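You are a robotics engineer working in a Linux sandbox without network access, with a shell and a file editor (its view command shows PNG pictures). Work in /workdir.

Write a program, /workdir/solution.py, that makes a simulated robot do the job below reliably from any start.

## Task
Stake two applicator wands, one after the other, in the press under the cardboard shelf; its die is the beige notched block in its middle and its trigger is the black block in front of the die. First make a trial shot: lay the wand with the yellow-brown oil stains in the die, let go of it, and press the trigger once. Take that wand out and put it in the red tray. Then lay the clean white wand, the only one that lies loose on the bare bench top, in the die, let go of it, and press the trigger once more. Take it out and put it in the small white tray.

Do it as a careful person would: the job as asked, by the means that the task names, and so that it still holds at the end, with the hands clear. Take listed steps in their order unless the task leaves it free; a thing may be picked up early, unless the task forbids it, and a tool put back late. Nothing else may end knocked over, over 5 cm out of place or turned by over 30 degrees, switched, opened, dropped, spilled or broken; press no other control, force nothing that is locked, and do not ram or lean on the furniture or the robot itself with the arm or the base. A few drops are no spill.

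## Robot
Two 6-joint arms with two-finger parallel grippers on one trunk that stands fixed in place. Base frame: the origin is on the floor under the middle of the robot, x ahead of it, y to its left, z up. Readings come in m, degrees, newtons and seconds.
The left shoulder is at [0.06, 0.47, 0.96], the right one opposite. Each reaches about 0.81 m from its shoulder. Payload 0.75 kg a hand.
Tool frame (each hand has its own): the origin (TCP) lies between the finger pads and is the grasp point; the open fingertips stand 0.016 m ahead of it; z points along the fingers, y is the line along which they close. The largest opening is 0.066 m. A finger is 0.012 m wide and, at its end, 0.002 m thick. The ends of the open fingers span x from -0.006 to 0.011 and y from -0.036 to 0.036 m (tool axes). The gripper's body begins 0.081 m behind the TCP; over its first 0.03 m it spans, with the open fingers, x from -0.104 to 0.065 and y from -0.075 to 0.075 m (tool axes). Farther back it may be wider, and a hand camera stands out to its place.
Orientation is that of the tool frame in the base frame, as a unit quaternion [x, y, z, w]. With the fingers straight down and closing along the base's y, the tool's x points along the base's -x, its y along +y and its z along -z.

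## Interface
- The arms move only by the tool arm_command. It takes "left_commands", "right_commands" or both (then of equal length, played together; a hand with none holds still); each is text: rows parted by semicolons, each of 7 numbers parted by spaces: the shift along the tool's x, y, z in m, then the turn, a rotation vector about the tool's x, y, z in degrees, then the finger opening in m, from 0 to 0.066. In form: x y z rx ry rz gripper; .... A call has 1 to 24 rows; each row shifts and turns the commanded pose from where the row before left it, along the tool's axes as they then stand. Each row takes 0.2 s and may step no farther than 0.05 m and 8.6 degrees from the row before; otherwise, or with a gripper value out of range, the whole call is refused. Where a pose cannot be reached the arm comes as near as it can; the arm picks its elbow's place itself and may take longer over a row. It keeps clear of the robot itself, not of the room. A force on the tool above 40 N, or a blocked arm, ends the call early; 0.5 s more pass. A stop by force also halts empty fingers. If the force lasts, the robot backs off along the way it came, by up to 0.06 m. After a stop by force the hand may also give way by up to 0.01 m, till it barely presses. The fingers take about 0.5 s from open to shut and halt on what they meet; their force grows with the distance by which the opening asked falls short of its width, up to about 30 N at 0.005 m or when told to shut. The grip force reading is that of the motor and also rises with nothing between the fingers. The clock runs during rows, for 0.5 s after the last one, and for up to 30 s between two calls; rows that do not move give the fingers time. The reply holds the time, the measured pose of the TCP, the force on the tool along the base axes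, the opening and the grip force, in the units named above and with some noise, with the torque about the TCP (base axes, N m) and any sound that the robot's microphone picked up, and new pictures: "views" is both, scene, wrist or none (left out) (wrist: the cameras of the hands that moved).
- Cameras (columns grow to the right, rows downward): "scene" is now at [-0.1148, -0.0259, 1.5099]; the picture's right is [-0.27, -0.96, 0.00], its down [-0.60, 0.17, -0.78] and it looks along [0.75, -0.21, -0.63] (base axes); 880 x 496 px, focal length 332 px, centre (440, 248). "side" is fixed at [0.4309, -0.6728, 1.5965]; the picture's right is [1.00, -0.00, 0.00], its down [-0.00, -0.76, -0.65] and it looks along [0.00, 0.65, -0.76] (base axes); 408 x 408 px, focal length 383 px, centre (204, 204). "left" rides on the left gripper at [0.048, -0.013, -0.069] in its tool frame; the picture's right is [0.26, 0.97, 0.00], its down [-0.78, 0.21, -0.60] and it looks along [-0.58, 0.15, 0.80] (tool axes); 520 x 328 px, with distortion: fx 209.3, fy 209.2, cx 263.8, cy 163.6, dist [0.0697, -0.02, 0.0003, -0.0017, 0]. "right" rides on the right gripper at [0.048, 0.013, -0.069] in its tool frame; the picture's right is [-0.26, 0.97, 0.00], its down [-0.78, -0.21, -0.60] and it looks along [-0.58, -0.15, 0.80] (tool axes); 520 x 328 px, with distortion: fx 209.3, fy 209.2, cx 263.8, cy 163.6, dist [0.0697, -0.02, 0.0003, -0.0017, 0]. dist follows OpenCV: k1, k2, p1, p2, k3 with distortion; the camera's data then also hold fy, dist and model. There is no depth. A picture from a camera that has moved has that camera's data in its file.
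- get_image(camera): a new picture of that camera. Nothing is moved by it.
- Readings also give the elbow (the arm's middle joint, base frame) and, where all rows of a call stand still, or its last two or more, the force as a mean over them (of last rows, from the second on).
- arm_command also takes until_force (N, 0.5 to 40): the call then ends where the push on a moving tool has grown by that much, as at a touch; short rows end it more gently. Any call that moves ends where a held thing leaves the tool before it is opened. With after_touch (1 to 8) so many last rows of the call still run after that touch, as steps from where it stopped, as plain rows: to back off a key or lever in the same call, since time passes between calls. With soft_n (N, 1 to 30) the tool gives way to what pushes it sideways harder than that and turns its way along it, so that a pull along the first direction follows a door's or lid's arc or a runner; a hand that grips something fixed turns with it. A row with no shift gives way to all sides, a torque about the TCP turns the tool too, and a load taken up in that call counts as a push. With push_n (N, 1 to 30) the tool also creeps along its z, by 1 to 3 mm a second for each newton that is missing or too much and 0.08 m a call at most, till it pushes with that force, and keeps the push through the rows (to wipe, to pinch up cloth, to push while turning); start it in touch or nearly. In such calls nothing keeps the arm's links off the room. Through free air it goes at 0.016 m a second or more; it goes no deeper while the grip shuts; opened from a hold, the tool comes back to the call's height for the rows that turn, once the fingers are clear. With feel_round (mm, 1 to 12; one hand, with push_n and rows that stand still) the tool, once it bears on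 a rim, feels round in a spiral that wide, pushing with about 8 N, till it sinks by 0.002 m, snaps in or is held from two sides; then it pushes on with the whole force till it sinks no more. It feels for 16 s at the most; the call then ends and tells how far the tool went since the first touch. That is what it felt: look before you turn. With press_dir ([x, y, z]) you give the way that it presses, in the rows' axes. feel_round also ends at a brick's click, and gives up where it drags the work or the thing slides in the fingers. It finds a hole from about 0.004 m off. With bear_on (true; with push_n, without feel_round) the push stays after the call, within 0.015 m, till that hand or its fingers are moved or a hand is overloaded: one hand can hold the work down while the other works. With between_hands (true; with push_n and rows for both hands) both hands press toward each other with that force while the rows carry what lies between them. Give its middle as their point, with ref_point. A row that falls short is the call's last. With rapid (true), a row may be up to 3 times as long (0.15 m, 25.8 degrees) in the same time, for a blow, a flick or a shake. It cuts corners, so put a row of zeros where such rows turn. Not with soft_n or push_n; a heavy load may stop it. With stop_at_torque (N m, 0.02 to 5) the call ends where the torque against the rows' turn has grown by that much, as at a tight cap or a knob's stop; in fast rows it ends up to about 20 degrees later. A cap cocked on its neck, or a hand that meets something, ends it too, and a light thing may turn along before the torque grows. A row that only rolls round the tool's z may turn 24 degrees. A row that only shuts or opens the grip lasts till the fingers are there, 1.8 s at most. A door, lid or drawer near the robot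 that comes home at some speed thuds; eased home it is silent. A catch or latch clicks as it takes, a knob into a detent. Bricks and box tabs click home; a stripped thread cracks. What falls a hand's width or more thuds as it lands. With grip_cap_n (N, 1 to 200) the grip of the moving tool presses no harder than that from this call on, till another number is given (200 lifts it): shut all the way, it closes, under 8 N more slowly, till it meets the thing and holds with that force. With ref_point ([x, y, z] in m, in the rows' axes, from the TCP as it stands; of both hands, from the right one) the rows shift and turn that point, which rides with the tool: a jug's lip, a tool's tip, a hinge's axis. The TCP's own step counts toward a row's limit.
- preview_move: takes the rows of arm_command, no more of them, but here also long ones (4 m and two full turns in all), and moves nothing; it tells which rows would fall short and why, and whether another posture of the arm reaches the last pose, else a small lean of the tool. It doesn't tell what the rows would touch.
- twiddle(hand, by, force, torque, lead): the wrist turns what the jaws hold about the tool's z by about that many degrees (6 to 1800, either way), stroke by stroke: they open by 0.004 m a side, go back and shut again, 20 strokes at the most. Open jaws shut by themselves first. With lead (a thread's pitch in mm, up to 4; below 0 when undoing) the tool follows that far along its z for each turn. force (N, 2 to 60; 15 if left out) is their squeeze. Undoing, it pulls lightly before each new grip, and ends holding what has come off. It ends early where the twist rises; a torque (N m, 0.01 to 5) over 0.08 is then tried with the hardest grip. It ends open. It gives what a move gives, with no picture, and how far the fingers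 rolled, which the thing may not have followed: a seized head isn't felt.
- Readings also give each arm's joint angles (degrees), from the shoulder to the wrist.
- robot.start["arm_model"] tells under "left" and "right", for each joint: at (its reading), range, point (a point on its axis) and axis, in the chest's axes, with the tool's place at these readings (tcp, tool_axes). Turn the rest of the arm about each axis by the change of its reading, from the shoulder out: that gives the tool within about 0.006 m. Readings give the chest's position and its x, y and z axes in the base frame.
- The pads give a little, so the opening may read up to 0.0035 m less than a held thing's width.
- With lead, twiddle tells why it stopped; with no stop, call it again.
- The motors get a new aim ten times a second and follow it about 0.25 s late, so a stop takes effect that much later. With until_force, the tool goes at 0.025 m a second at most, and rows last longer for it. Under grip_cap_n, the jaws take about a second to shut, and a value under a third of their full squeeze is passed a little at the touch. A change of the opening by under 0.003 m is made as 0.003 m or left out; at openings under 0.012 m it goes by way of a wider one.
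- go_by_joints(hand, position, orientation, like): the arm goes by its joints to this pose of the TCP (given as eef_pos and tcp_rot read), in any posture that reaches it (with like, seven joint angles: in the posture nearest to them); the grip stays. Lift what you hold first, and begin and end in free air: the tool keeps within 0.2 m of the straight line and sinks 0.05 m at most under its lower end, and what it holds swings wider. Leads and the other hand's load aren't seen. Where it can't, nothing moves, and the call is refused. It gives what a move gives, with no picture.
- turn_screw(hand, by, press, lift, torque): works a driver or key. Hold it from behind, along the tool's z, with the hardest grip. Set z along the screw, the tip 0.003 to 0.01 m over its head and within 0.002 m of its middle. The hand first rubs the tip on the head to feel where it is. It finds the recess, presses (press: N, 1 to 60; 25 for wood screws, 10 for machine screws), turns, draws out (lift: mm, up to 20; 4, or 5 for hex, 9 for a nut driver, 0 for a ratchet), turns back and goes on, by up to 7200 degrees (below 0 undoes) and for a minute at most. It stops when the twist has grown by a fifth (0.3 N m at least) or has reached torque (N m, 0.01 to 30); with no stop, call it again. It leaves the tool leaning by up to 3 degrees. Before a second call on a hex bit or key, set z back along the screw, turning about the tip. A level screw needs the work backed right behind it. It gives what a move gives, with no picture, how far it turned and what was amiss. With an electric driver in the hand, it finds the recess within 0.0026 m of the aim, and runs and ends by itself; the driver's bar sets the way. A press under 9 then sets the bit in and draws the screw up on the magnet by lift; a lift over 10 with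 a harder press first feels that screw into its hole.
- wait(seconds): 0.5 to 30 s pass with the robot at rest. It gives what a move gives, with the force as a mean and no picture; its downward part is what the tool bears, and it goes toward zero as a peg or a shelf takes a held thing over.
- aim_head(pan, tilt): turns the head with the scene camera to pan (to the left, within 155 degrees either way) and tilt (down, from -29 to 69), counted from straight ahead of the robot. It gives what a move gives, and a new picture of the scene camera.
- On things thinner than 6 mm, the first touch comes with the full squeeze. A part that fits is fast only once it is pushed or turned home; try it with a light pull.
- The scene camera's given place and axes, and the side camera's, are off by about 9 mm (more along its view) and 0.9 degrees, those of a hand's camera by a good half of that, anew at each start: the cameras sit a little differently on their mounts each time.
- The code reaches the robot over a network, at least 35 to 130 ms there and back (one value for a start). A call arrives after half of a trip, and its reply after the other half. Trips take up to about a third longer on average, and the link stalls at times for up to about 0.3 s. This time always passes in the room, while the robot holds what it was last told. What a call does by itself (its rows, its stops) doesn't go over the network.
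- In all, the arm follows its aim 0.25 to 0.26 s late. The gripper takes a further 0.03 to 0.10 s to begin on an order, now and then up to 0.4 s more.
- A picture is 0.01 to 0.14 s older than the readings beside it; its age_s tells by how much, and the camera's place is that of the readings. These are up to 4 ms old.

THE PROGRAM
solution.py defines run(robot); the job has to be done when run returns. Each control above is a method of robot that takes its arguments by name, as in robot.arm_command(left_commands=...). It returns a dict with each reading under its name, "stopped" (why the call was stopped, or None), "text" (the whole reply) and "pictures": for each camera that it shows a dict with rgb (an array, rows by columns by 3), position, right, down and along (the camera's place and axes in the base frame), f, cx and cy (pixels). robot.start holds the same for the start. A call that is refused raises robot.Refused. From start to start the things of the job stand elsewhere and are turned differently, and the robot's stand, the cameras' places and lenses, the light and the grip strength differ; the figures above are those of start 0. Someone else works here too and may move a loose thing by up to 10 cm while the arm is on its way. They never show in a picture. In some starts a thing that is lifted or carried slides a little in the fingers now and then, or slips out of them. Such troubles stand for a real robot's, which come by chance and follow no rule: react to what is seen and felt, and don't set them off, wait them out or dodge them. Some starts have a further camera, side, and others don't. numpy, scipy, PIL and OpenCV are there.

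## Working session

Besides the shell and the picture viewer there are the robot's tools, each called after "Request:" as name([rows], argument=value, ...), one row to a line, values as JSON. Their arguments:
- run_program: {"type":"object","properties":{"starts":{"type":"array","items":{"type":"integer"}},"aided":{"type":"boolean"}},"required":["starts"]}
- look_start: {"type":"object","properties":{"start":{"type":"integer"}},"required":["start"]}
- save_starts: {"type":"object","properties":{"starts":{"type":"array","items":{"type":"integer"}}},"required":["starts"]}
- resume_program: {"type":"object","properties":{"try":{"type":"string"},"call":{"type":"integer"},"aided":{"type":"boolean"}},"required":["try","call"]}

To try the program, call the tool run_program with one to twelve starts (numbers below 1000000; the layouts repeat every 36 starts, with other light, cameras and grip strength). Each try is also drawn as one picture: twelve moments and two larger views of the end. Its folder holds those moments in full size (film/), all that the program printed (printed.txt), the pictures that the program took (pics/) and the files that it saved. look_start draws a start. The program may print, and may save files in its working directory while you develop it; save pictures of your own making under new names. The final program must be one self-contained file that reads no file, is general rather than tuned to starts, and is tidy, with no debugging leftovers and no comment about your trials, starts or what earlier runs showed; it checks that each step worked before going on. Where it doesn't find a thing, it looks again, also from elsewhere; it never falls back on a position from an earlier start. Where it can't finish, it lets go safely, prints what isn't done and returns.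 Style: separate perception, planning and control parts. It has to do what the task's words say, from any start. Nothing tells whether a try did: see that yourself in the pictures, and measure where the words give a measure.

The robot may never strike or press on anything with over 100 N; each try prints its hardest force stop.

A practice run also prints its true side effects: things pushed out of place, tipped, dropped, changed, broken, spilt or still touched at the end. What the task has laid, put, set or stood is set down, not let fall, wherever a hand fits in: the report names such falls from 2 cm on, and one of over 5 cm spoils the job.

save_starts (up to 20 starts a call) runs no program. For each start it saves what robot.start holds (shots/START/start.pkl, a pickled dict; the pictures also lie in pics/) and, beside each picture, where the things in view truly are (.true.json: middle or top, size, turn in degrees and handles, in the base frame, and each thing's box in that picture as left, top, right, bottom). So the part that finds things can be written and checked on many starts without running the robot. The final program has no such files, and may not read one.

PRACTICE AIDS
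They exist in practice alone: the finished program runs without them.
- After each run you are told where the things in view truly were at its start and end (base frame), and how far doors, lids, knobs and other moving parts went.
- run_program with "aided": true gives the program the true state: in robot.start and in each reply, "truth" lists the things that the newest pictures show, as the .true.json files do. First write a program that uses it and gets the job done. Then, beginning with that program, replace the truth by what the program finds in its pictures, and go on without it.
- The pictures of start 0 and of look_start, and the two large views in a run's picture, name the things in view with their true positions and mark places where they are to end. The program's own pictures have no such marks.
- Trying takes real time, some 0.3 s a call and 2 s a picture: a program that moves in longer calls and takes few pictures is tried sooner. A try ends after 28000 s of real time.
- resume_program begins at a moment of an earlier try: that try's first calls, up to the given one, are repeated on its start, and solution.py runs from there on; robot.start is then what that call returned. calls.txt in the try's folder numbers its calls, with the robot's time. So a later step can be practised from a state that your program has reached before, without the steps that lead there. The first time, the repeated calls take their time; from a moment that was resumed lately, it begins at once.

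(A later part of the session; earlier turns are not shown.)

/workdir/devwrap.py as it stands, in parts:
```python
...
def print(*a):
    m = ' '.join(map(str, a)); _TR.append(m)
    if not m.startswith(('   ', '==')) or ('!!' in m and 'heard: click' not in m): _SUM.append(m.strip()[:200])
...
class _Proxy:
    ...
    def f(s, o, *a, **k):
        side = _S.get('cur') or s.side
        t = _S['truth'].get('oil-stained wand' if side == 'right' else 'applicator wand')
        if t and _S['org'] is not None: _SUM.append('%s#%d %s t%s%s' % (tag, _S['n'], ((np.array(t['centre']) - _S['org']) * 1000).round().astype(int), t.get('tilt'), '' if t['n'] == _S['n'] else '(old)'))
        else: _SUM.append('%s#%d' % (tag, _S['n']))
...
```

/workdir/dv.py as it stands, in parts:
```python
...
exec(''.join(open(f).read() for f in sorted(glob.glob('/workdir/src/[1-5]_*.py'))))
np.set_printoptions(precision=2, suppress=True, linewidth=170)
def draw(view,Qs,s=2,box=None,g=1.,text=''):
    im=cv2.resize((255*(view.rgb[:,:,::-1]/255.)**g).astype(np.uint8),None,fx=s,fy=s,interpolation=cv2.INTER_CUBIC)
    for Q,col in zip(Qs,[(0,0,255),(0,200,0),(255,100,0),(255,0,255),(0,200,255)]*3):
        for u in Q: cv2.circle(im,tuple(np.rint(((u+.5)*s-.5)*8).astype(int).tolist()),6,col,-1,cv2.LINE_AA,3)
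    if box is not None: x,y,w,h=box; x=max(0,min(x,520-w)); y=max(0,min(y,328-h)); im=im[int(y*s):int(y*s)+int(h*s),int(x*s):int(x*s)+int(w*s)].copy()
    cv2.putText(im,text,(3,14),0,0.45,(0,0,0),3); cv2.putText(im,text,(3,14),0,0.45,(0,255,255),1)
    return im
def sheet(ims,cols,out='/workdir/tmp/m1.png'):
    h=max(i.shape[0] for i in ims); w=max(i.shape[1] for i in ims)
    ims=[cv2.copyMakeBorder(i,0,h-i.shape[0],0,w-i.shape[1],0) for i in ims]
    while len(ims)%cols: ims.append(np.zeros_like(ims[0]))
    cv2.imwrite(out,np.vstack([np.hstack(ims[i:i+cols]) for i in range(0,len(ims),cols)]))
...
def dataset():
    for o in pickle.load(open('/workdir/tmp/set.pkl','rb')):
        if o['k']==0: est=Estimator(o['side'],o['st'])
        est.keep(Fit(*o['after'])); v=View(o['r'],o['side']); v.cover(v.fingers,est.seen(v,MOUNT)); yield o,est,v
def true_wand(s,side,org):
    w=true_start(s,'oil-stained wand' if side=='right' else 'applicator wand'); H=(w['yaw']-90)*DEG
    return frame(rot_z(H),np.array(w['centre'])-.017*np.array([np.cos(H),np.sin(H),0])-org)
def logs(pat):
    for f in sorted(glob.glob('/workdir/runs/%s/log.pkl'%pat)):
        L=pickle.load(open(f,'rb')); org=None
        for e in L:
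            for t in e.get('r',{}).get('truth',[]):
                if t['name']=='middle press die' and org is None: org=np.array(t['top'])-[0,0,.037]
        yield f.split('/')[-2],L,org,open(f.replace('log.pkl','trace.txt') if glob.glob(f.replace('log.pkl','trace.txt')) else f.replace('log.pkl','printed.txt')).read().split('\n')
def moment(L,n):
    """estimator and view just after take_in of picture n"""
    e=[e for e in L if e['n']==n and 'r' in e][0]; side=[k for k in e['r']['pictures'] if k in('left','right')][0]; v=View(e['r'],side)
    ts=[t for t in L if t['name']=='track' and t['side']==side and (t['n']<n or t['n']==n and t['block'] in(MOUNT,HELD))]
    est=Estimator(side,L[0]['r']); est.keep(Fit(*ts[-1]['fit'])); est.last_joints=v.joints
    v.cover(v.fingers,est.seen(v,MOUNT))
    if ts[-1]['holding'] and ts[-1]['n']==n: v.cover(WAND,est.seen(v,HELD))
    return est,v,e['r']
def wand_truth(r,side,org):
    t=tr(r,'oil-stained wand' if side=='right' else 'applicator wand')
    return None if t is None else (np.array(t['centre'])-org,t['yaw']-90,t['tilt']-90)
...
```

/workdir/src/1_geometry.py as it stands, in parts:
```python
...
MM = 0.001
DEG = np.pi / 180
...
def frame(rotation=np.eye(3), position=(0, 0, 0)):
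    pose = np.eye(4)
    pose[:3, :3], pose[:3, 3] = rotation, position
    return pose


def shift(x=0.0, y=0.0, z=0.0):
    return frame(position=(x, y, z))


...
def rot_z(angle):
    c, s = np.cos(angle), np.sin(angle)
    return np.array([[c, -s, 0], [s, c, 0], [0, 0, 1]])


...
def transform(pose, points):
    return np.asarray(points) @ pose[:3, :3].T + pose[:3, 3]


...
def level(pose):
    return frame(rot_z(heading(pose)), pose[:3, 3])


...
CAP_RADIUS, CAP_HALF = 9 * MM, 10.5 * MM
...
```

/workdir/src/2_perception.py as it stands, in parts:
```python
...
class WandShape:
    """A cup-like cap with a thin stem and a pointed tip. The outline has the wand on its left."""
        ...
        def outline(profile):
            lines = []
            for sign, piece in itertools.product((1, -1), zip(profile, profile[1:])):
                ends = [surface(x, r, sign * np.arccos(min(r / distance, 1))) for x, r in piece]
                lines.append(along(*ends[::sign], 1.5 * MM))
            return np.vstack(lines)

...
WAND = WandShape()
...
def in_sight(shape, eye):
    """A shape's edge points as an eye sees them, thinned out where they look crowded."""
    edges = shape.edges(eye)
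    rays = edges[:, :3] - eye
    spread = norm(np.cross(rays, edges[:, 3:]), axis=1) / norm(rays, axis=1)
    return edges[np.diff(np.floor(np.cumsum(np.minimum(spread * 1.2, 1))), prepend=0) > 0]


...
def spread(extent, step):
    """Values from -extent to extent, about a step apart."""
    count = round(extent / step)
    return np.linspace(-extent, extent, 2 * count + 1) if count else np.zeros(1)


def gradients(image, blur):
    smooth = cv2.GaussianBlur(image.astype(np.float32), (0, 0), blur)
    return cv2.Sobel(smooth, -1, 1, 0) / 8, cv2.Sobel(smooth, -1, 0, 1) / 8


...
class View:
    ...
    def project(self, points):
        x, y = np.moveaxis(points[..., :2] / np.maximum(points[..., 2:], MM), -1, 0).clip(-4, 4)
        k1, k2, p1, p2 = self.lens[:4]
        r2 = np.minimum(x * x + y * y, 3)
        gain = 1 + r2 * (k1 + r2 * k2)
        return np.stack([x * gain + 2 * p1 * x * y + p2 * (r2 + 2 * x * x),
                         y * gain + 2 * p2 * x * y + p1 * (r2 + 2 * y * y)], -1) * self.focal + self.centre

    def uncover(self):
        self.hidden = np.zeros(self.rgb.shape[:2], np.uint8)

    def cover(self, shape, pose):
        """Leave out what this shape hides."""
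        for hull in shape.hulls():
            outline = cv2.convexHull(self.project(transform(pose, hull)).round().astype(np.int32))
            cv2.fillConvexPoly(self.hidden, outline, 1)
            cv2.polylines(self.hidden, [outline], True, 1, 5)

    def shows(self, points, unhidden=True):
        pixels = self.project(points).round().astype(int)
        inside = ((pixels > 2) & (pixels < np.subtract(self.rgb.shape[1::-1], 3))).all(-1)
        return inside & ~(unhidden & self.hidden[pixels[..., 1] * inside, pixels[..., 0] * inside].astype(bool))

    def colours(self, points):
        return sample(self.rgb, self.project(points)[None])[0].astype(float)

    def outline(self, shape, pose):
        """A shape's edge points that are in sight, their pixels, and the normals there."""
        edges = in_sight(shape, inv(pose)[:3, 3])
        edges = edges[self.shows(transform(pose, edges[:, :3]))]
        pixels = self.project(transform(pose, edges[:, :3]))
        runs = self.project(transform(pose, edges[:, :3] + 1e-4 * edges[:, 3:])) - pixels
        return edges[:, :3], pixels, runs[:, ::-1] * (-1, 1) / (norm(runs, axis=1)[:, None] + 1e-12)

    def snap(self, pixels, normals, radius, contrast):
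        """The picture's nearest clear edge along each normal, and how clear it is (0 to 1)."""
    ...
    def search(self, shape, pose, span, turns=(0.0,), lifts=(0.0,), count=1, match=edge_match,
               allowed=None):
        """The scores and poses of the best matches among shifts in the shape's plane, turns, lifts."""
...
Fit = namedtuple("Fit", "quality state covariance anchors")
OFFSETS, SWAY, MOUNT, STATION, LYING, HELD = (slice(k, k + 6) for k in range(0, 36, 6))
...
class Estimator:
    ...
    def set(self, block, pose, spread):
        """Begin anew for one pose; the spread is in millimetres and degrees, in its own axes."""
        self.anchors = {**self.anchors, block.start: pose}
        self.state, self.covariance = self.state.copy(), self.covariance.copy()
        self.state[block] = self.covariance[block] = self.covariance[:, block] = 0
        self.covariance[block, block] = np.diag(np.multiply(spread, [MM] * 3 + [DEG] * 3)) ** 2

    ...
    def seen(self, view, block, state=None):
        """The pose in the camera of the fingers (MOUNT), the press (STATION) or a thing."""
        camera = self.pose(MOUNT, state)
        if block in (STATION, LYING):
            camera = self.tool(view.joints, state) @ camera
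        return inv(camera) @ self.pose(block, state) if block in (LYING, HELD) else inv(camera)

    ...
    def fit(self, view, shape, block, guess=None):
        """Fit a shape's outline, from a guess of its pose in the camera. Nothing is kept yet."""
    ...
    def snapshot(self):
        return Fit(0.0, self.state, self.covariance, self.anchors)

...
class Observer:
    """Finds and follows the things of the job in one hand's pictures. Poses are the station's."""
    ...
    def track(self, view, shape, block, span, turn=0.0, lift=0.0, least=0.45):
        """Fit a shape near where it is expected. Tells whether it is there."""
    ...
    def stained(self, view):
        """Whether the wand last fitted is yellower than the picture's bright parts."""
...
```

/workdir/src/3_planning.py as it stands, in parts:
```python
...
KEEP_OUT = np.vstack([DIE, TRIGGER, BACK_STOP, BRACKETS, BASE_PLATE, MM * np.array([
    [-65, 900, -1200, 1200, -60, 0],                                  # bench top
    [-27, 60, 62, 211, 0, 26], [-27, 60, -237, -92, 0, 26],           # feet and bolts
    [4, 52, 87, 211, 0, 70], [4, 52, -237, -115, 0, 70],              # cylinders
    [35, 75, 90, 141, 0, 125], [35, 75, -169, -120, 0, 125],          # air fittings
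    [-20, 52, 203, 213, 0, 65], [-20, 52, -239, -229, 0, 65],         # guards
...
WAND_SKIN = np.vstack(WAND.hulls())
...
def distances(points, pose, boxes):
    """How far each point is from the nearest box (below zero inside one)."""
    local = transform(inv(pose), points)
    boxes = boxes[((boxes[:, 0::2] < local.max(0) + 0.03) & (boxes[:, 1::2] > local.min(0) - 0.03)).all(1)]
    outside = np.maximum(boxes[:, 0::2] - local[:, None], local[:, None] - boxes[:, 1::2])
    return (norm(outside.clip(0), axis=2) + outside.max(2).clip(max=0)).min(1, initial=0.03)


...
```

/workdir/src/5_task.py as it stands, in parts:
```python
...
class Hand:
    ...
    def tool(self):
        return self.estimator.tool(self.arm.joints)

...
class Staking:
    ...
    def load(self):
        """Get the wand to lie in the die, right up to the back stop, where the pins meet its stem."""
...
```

View /workdir/tmp/m1.png

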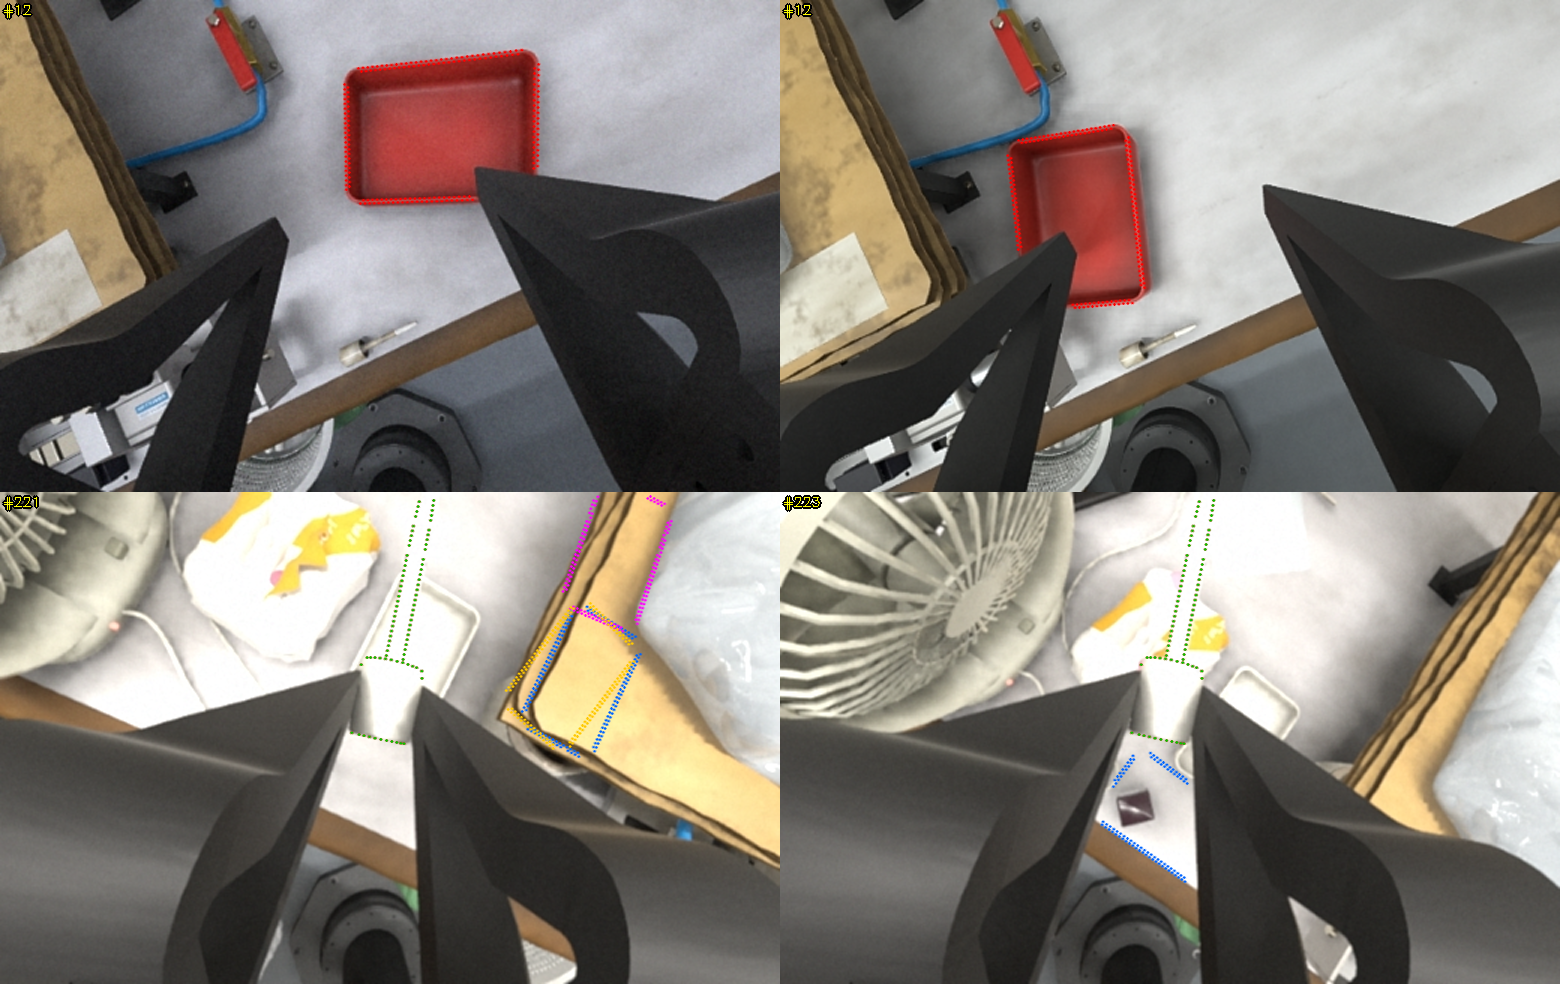

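```bash
cd /workdir && cp -r src tmp/src_v2 && cat > t24.py <<'E'
from dv import *
import dv
def views():
    for name,L,org,T in logs(sys.argv[1]):
        import re
        inside=False
        for l in T:
            if l.startswith('=='): inside='find_wand' in l
            m=re.match(r'\s+#(\d+) travel',l)
            if inside and m:
                n=int(m.group(1))+1
                if not any(e['n']==n and 'r' in e and e['r'].get('pictures') for e in L): continue
                est,v,r=moment(L,n); tw=wand_truth(r,est.side,org)
                W=None if tw is None else frame(rot_z(tw[1]*DEG),tw[0])@shift(-.0165)
                yield name+'#%d'%n,est,v,W
    if len(sys.argv)>2:
        for o,est,v in dataset():
            if o['tag']=='bench': yield 'set%s'%o['s'],est,v,true_wand(o['s'],o['side'],o['org'])
if __name__=='__main__':
  o=next(iter(pickle.load(open('tmp/set.pkl','rb')))); print(o.keys())
  V=list(views()); print(len(V))
  for M1 in ([[0.33, 1.0], [0.34, 0.5], [0.33, -1.5]],[[0.4, 2.4], [0.4, 1.2], [0.4, -3.6]]):
    dv.BRIGHT_AND_YELLOW=np.array(M1); print(M1); rows=[]
    for name,est,v,W in V:
        v.slopes=gradients(v.rgb@np.array([[0.4, 2.4], [0.4, 1.2], [0.4, -3.6]]),1.0); WandShape.contrast=4.5
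        cam=est.seen(v,STATION); T=est.tool(v.joints); mid=shift(T[0,3]+.07,T[1,3],CAP_RADIUS); res=[]
        allowed=lambda P: distances(transform(shift(z=.004)@mid,P.reshape(-1,3)),np.eye(4),KEEP_OUT).reshape(P.shape[:2])>0.005
        keep=est.snapshot()
        for sc,pose in v.search(WAND,cam@mid,(.11,.13),np.arange(0,360,6)*DEG,count=5,match=wand_match,allowed=allowed):
            est.keep(keep); est.set(LYING,inv(cam)@pose,(6,6,1,.1,2,5)); f=max([est.fit(v,WAND,LYING,g) for g in [None]+[p for _,p in v.search(WAND,est.seen(v,LYING),(.006,.006),spread(6*DEG,3*DEG),count=2,match=wand_match)]],key=lambda f:f.quality)
            est.keep(f); P=est.pose(LYING); ob=Observer(est); ob.stained(v)
            share=len(v.outline(WAND,est.seen(v,LYING))[0])/len(in_sight(WAND,inv(est.seen(v,LYING))[:3,3]))
            res.append((W is not None and norm(P[:2,3]-W[:2,3])<.012 and P[:3,0]@W[:3,0]>.95,sc,f.quality,share,ob.yellow[0]-ob.yellow[1],P[:2,3]*1000))
        est.keep(keep)
        t=[x for x in res if x[0]]; f=sorted([x for x in res if not x[0]],key=lambda x:-x[2])
        vis=W is not None and v.shows(transform(cam@W,WAND_SKIN)).mean()
        print('  %-18s %s vis %.1f'%(name,est.side[0],vis),'true s%.2f q%.2f sh%.1f y%.2f'%t[0][1:5] if t else 'true -','| false s%.2f q%.2f sh%.1f y%.2f %s'%(*f[0][1:5],f[0][5].round()) if f else '')
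E
python3 t24.py "018*" 2>&1 | cut -c1-130
```

```text
dict_keys(['s', 'side', 'k', 'tag', 'r', 'st', 'before', 'after', 'org'])
27
[[0.33, 1.0], [0.34, 0.5], [0.33, -1.5]]
  018_start0#14      r vis 1.0 true s0.61 q0.90 sh1.0 y0.13 | false s0.28 q0.59 sh1.0 y0.00 [ -31. -336.]
  018_start0#129     l vis 1.0 true s0.71 q0.89 sh1.0 y-0.05 | false s0.33 q0.42 sh1.0 y-0.04 [  9. 307.]
  018_start11#14     r vis 1.0 true s0.66 q0.91 sh1.0 y0.13 | false s0.53 q0.60 sh0.9 y0.02 [  68. -200.]
  018_start11#125    l vis 1.0 true s0.73 q0.90 sh1.0 y0.02 | false s0.28 q0.48 sh1.0 y0.04 [ 54. 340.]
  018_start11#189    l vis 0.0 true - | false s0.28 q0.34 sh1.0 y0.58 [-62. 349.]
  018_start11#191    l vis 0.0 true - | false s0.23 q0.44 sh0.8 y0.03 [127. 417.]
  018_start11#193    l vis 0.4 true - | false s0.20 q0.33 sh0.8 y0.67 [-64. 156.]
  018_start2#14      r vis 1.0 true s0.59 q0.92 sh1.0 y0.13 | false s0.41 q0.62 sh1.0 y0.01 [  66. -197.]
  018_start2#127     l vis 1.0 true s0.70 q0.88 sh1.0 y0.02 | false s0.21 q0.40 sh0.9 y0.59 [-62. 352.]
  018_start3#14      r vis 1.0 true s0.68 q0.91 sh1.0 y0.13 | false s0.44 q0.40 sh1.0 y1.02 [  82. -351.]
  018_start3#130     l vis 1.0 true s0.75 q0.93 sh1.0 y0.03 | false s0.24 q0.58 sh0.9 y0.04 [ 59. 401.]
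  018_start4#14      r vis 1.0 true s0.34 q0.82 sh1.0 y0.07 | false s0.55 q0.61 sh0.9 y0.03 [  66. -194.]
  018_start4#16      r vis 1.0 true s0.65 q0.90 sh1.0 y0.09 | false s0.26 q0.53 sh0.9 y0.66 [  75. -471.]
  018_start4#18      r vis 0.3 true - | false s0.22 q0.37 sh0.9 y0.71 [ -68. -298.]
  018_start4#20      r vis 1.0 true - | false s0.49 q0.40 sh1.0 y1.60 [ 181. -438.]
  018_start4#22      r vis 1.0 true s0.28 q0.50 sh1.0 y0.02 | false s0.28 q0.32 sh0.9 y0.71 [-67. -62.]
  018_start4#24      r vis 0.0 true - | false s0.25 q0.35 sh1.0 y-0.06 [-81.  62.]
  018_start4#30      r vis 1.0 true s0.60 q0.89 sh1.0 y0.11 | false s0.36 q0.54 sh0.9 y0.02 [  67. -194.]
  018_start4#139     l vis 1.0 true s0.64 q0.89 sh1.0 y-0.01 | false s0.23 q0.54 sh0.8 y0.02 [ 76. 388.]
  018_start4#245     l vis 0.9 true - | false s0.72 q0.70 sh0.9 y-0.01 [ 25. 375.]
  018_start4#277     l vis 0.9 true - | false s0.62 q0.66 sh0.9 y-0.01 [ 26. 375.]
  018_start5#14      r vis 1.0 true s0.72 q0.93 sh1.0 y0.12 | false s0.55 q0.59 sh0.9 y0.02 [  66. -197.]
  018_start5#129     l vis 1.0 true s0.67 q0.96 sh1.0 y0.06 | false s0.36 q0.40 sh1.0 y-0.01 [  8. 309.]
  018_start5#234     l vis 0.9 true - | false s0.68 q0.72 sh0.9 y0.06 [ 28. 376.]
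  018_start5#253     l vis 0.9 true - | false s0.70 q0.73 sh0.9 y0.06 [ 27. 376.]
  018_start5#263     l vis 0.9 true - | false s0.70 q0.77 sh0.9 y0.06 [ 27. 376.]
  018_start5#299     l vis 1.0 true - | false s0.78 q0.78 sh0.9 y0.06 [ 24. 378.]
[[0.4, 2.4], [0.4, 1.2], [0.4, -3.6]]
  018_start0#14      r vis 1.0 true s0.65 q0.90 sh1.0 y0.13 | false s0.29 q0.59 sh1.0 y0.00 [ -31. -336.]
  018_start0#129     l vis 1.0 true s0.73 q0.89 sh1.0 y-0.05 | false s0.35 q0.42 sh1.0 y-0.04 [  9. 307.]
  018_start11#14     r vis 1.0 true s0.73 q0.91 sh1.0 y0.13 | false s0.54 q0.60 sh0.9 y0.02 [  68. -200.]
  018_start11#125    l vis 1.0 true s0.77 q0.90 sh1.0 y0.02 | false s0.42 q0.32 sh1.0 y0.01 [ 51. 405.]
  018_start11#189    l vis 0.0 true - | false s0.16 q0.41 sh0.8 y0.53 [-61. 204.]
  018_start11#191    l vis 0.0 true - | false s0.24 q0.44 sh0.8 y0.03 [127. 417.]
  018_start11#193    l vis 0.4 true - | false s0.11 q0.31 sh0.9 y0.46 [-36. 290.]
  018_start2#14      r vis 1.0 true s0.67 q0.92 sh1.0 y0.13 | false s0.42 q0.62 sh1.0 y0.01 [  66. -197.]
  018_start2#127     l vis 1.0 true s0.77 q0.87 sh1.0 y0.02 | false s0.28 q0.40 sh0.9 y0.59 [-62. 352.]
  018_start3#14      r vis 1.0 true s0.74 q0.91 sh1.0 y0.13 | false s0.47 q0.40 sh1.0 y1.02 [  82. -351.]
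  018_start3#130     l vis 1.0 true s0.78 q0.93 sh1.0 y0.03 | false s0.25 q0.58 sh0.9 y0.04 [ 59. 401.]
  018_start4#14      r vis 1.0 true s0.36 q0.82 sh1.0 y0.07 | false s0.57 q0.61 sh0.9 y0.03 [  66. -194.]
  018_start4#16      r vis 1.0 true s0.70 q0.90 sh1.0 y0.09 | false s0.28 q0.55 sh0.9 y0.65 [  76. -472.]
  018_start4#18      r vis 0.3 true - | false s0.33 q0.39 sh0.9 y0.99 [  29. -378.]
  018_start4#20      r vis 1.0 true - | false s0.53 q0.40 sh1.0 y1.60 [ 181. -438.]
  018_start4#22      r vis 1.0 true s0.30 q0.50 sh1.0 y0.02 | false s0.45 q0.31 sh0.7 y0.58 [ -71. -164.]
  018_start4#24      r vis 0.0 true - | false s0.24 q0.35 sh1.0 y-0.06 [-81.  62.]
  018_start4#30      r vis 1.0 true s0.63 q0.89 sh1.0 y0.11 | false s0.36 q0.54 sh0.9 y0.02 [  67. -194.]
  018_start4#139     l vis 1.0 true s0.65 q0.89 sh1.0 y-0.01 | false s0.24 q0.54 sh0.8 y0.02 [ 76. 388.]
  018_start4#245     l vis 0.9 true - | false s0.73 q0.70 sh0.9 y-0.01 [ 25. 375.]
  018_start4#277     l vis 0.9 true - | false s0.62 q0.66 sh0.9 y-0.01 [ 26. 375.]
  018_start5#14      r vis 1.0 true s0.75 q0.93 sh1.0 y0.12 | false s0.57 q0.59 sh0.9 y0.02 [  66. -197.]
  018_start5#129     l vis 1.0 true s0.73 q0.96 sh1.0 y0.06 | false s0.37 q0.36 sh1.0 y-0.02 [ 50. 407.]
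  018_start5#234     l vis 0.9 true - | false s0.69 q0.72 sh0.9 y0.06 [ 28. 376.]
  018_start5#253     l vis 0.9 true - | false s0.70 q0.73 sh0.9 y0.06 [ 27. 376.]
  018_start5#263     l vis 0.9 true - | false s0.70 q0.77 sh0.9 y0.06 [ 27. 376.]
  018_start5#299     l vis 1.0 true - | false s0.79 q0.78 sh0.9 y0.06 [ 24. 378.]
```

```bash
cd /workdir && cat > t25.py <<'E'
from t24 import *
sys.argv=['','01[78]*','set']
R={'left':[],'right':[]}
for name,est,v,W in views():
    if W is None: continue
    v.slopes=gradients(v.rgb@np.array([[0.4, 2.4], [0.4, 1.2], [0.4, -3.6]]),1.0); WandShape.contrast=4.5
    est.set(LYING,level(W),(6,6,1,.1,2,5)); ob=Observer(est)
    if not ob.track(v,WAND,LYING,.015,6*DEG,least=.7): continue
    S=est.seen(v,LYING); c=lambda P: v.colours(transform(S,MM*np.array(P,float))); Y=lambda C: np.log((C[:,0]+5)/(C[:,2]+5))
    body=Y(c([(x,y,8) for x in range(-8,9,2) for y in (-5,-2,2,5)]+[(x,0,2) for x in range(14,40,1)]))
    tip=Y(c([(x,0,2) for x in range(47,60)])); ring=Y(c([(x,y,-9) for x in range(15,60,3) for y in (-9,9,-14,14)]))
    R[est.side].append([np.median(body)-np.median(tip),np.percentile(body,75)-np.median(tip),np.median(body)-np.median(ring),np.percentile(body,75)-np.median(ring),np.percentile(body,85)-np.percentile(body,15)])
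for s in R: a=np.array(R[s]); print(s,len(a),'\n min',a.min(0),'\n p10',np.percentile(a,10,axis=0),'\n med',np.median(a,0),'\n p90',np.percentile(a,90,axis=0),'\n max',a.max(0))
E
sed -i 's/precision=2/precision=3/' dv.py; python3 t25.py
```

```text
left 25 
 min [-0.021 -0.016 -0.063 -0.059  0.004] 
 p10 [-0.01  -0.006 -0.022 -0.022  0.004] 
 med [0.    0.    0.022 0.027 0.012] 
 p90 [0.004 0.009 0.049 0.051 0.033] 
 max [0.034 0.04  0.068 0.068 0.046]
right 29 
 min [-0.084 -0.058 -0.001  0.024  0.042] 
 p10 [0.027 0.043 0.096 0.135 0.047] 
 med [0.11  0.13  0.131 0.147 0.061] 
 p90 [0.148 0.166 0.138 0.156 0.117] 
 max [0.192 0.215 0.139 0.16  0.149]
```

```bash
cd /workdir && cat > t26.py <<'E'
from dv import *
ims=[]
for spec in sys.argv[1:]:
    pat,ns=spec.split(':')
    for name,L,org,T in logs(pat):
        for n in map(int,ns.split(',')):
            est,v,r=moment(L,n); t=[t for t in L if t['n']==n and t['name']=='track' and t['block']==HELD][0]
            est.keep(Fit(*t['fit'])); v.uncover(); v.cover(v.fingers,est.seen(v,MOUNT)); S=est.seen(v,HELD); _,px,nr=v.outline(WAND,S)
            sn,cl=v.snap(px,nr,1.5,WAND.contrast); good=(np.abs(((sn-px)*nr).sum(1))<.8)*cl>.5
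            c=v.project(transform(S,[[.0,0,0]]))[0]
            ims.append(draw(v,[px[~good],px[good]],3.9,(int(c[0]-50),0,100,200),text='%s #%d q%.2f'%(name,n,t['q'])))
sheet(ims,4)
E
python3 t26.py 017_start1:54,56,140,213
```

```text
(no output)
```

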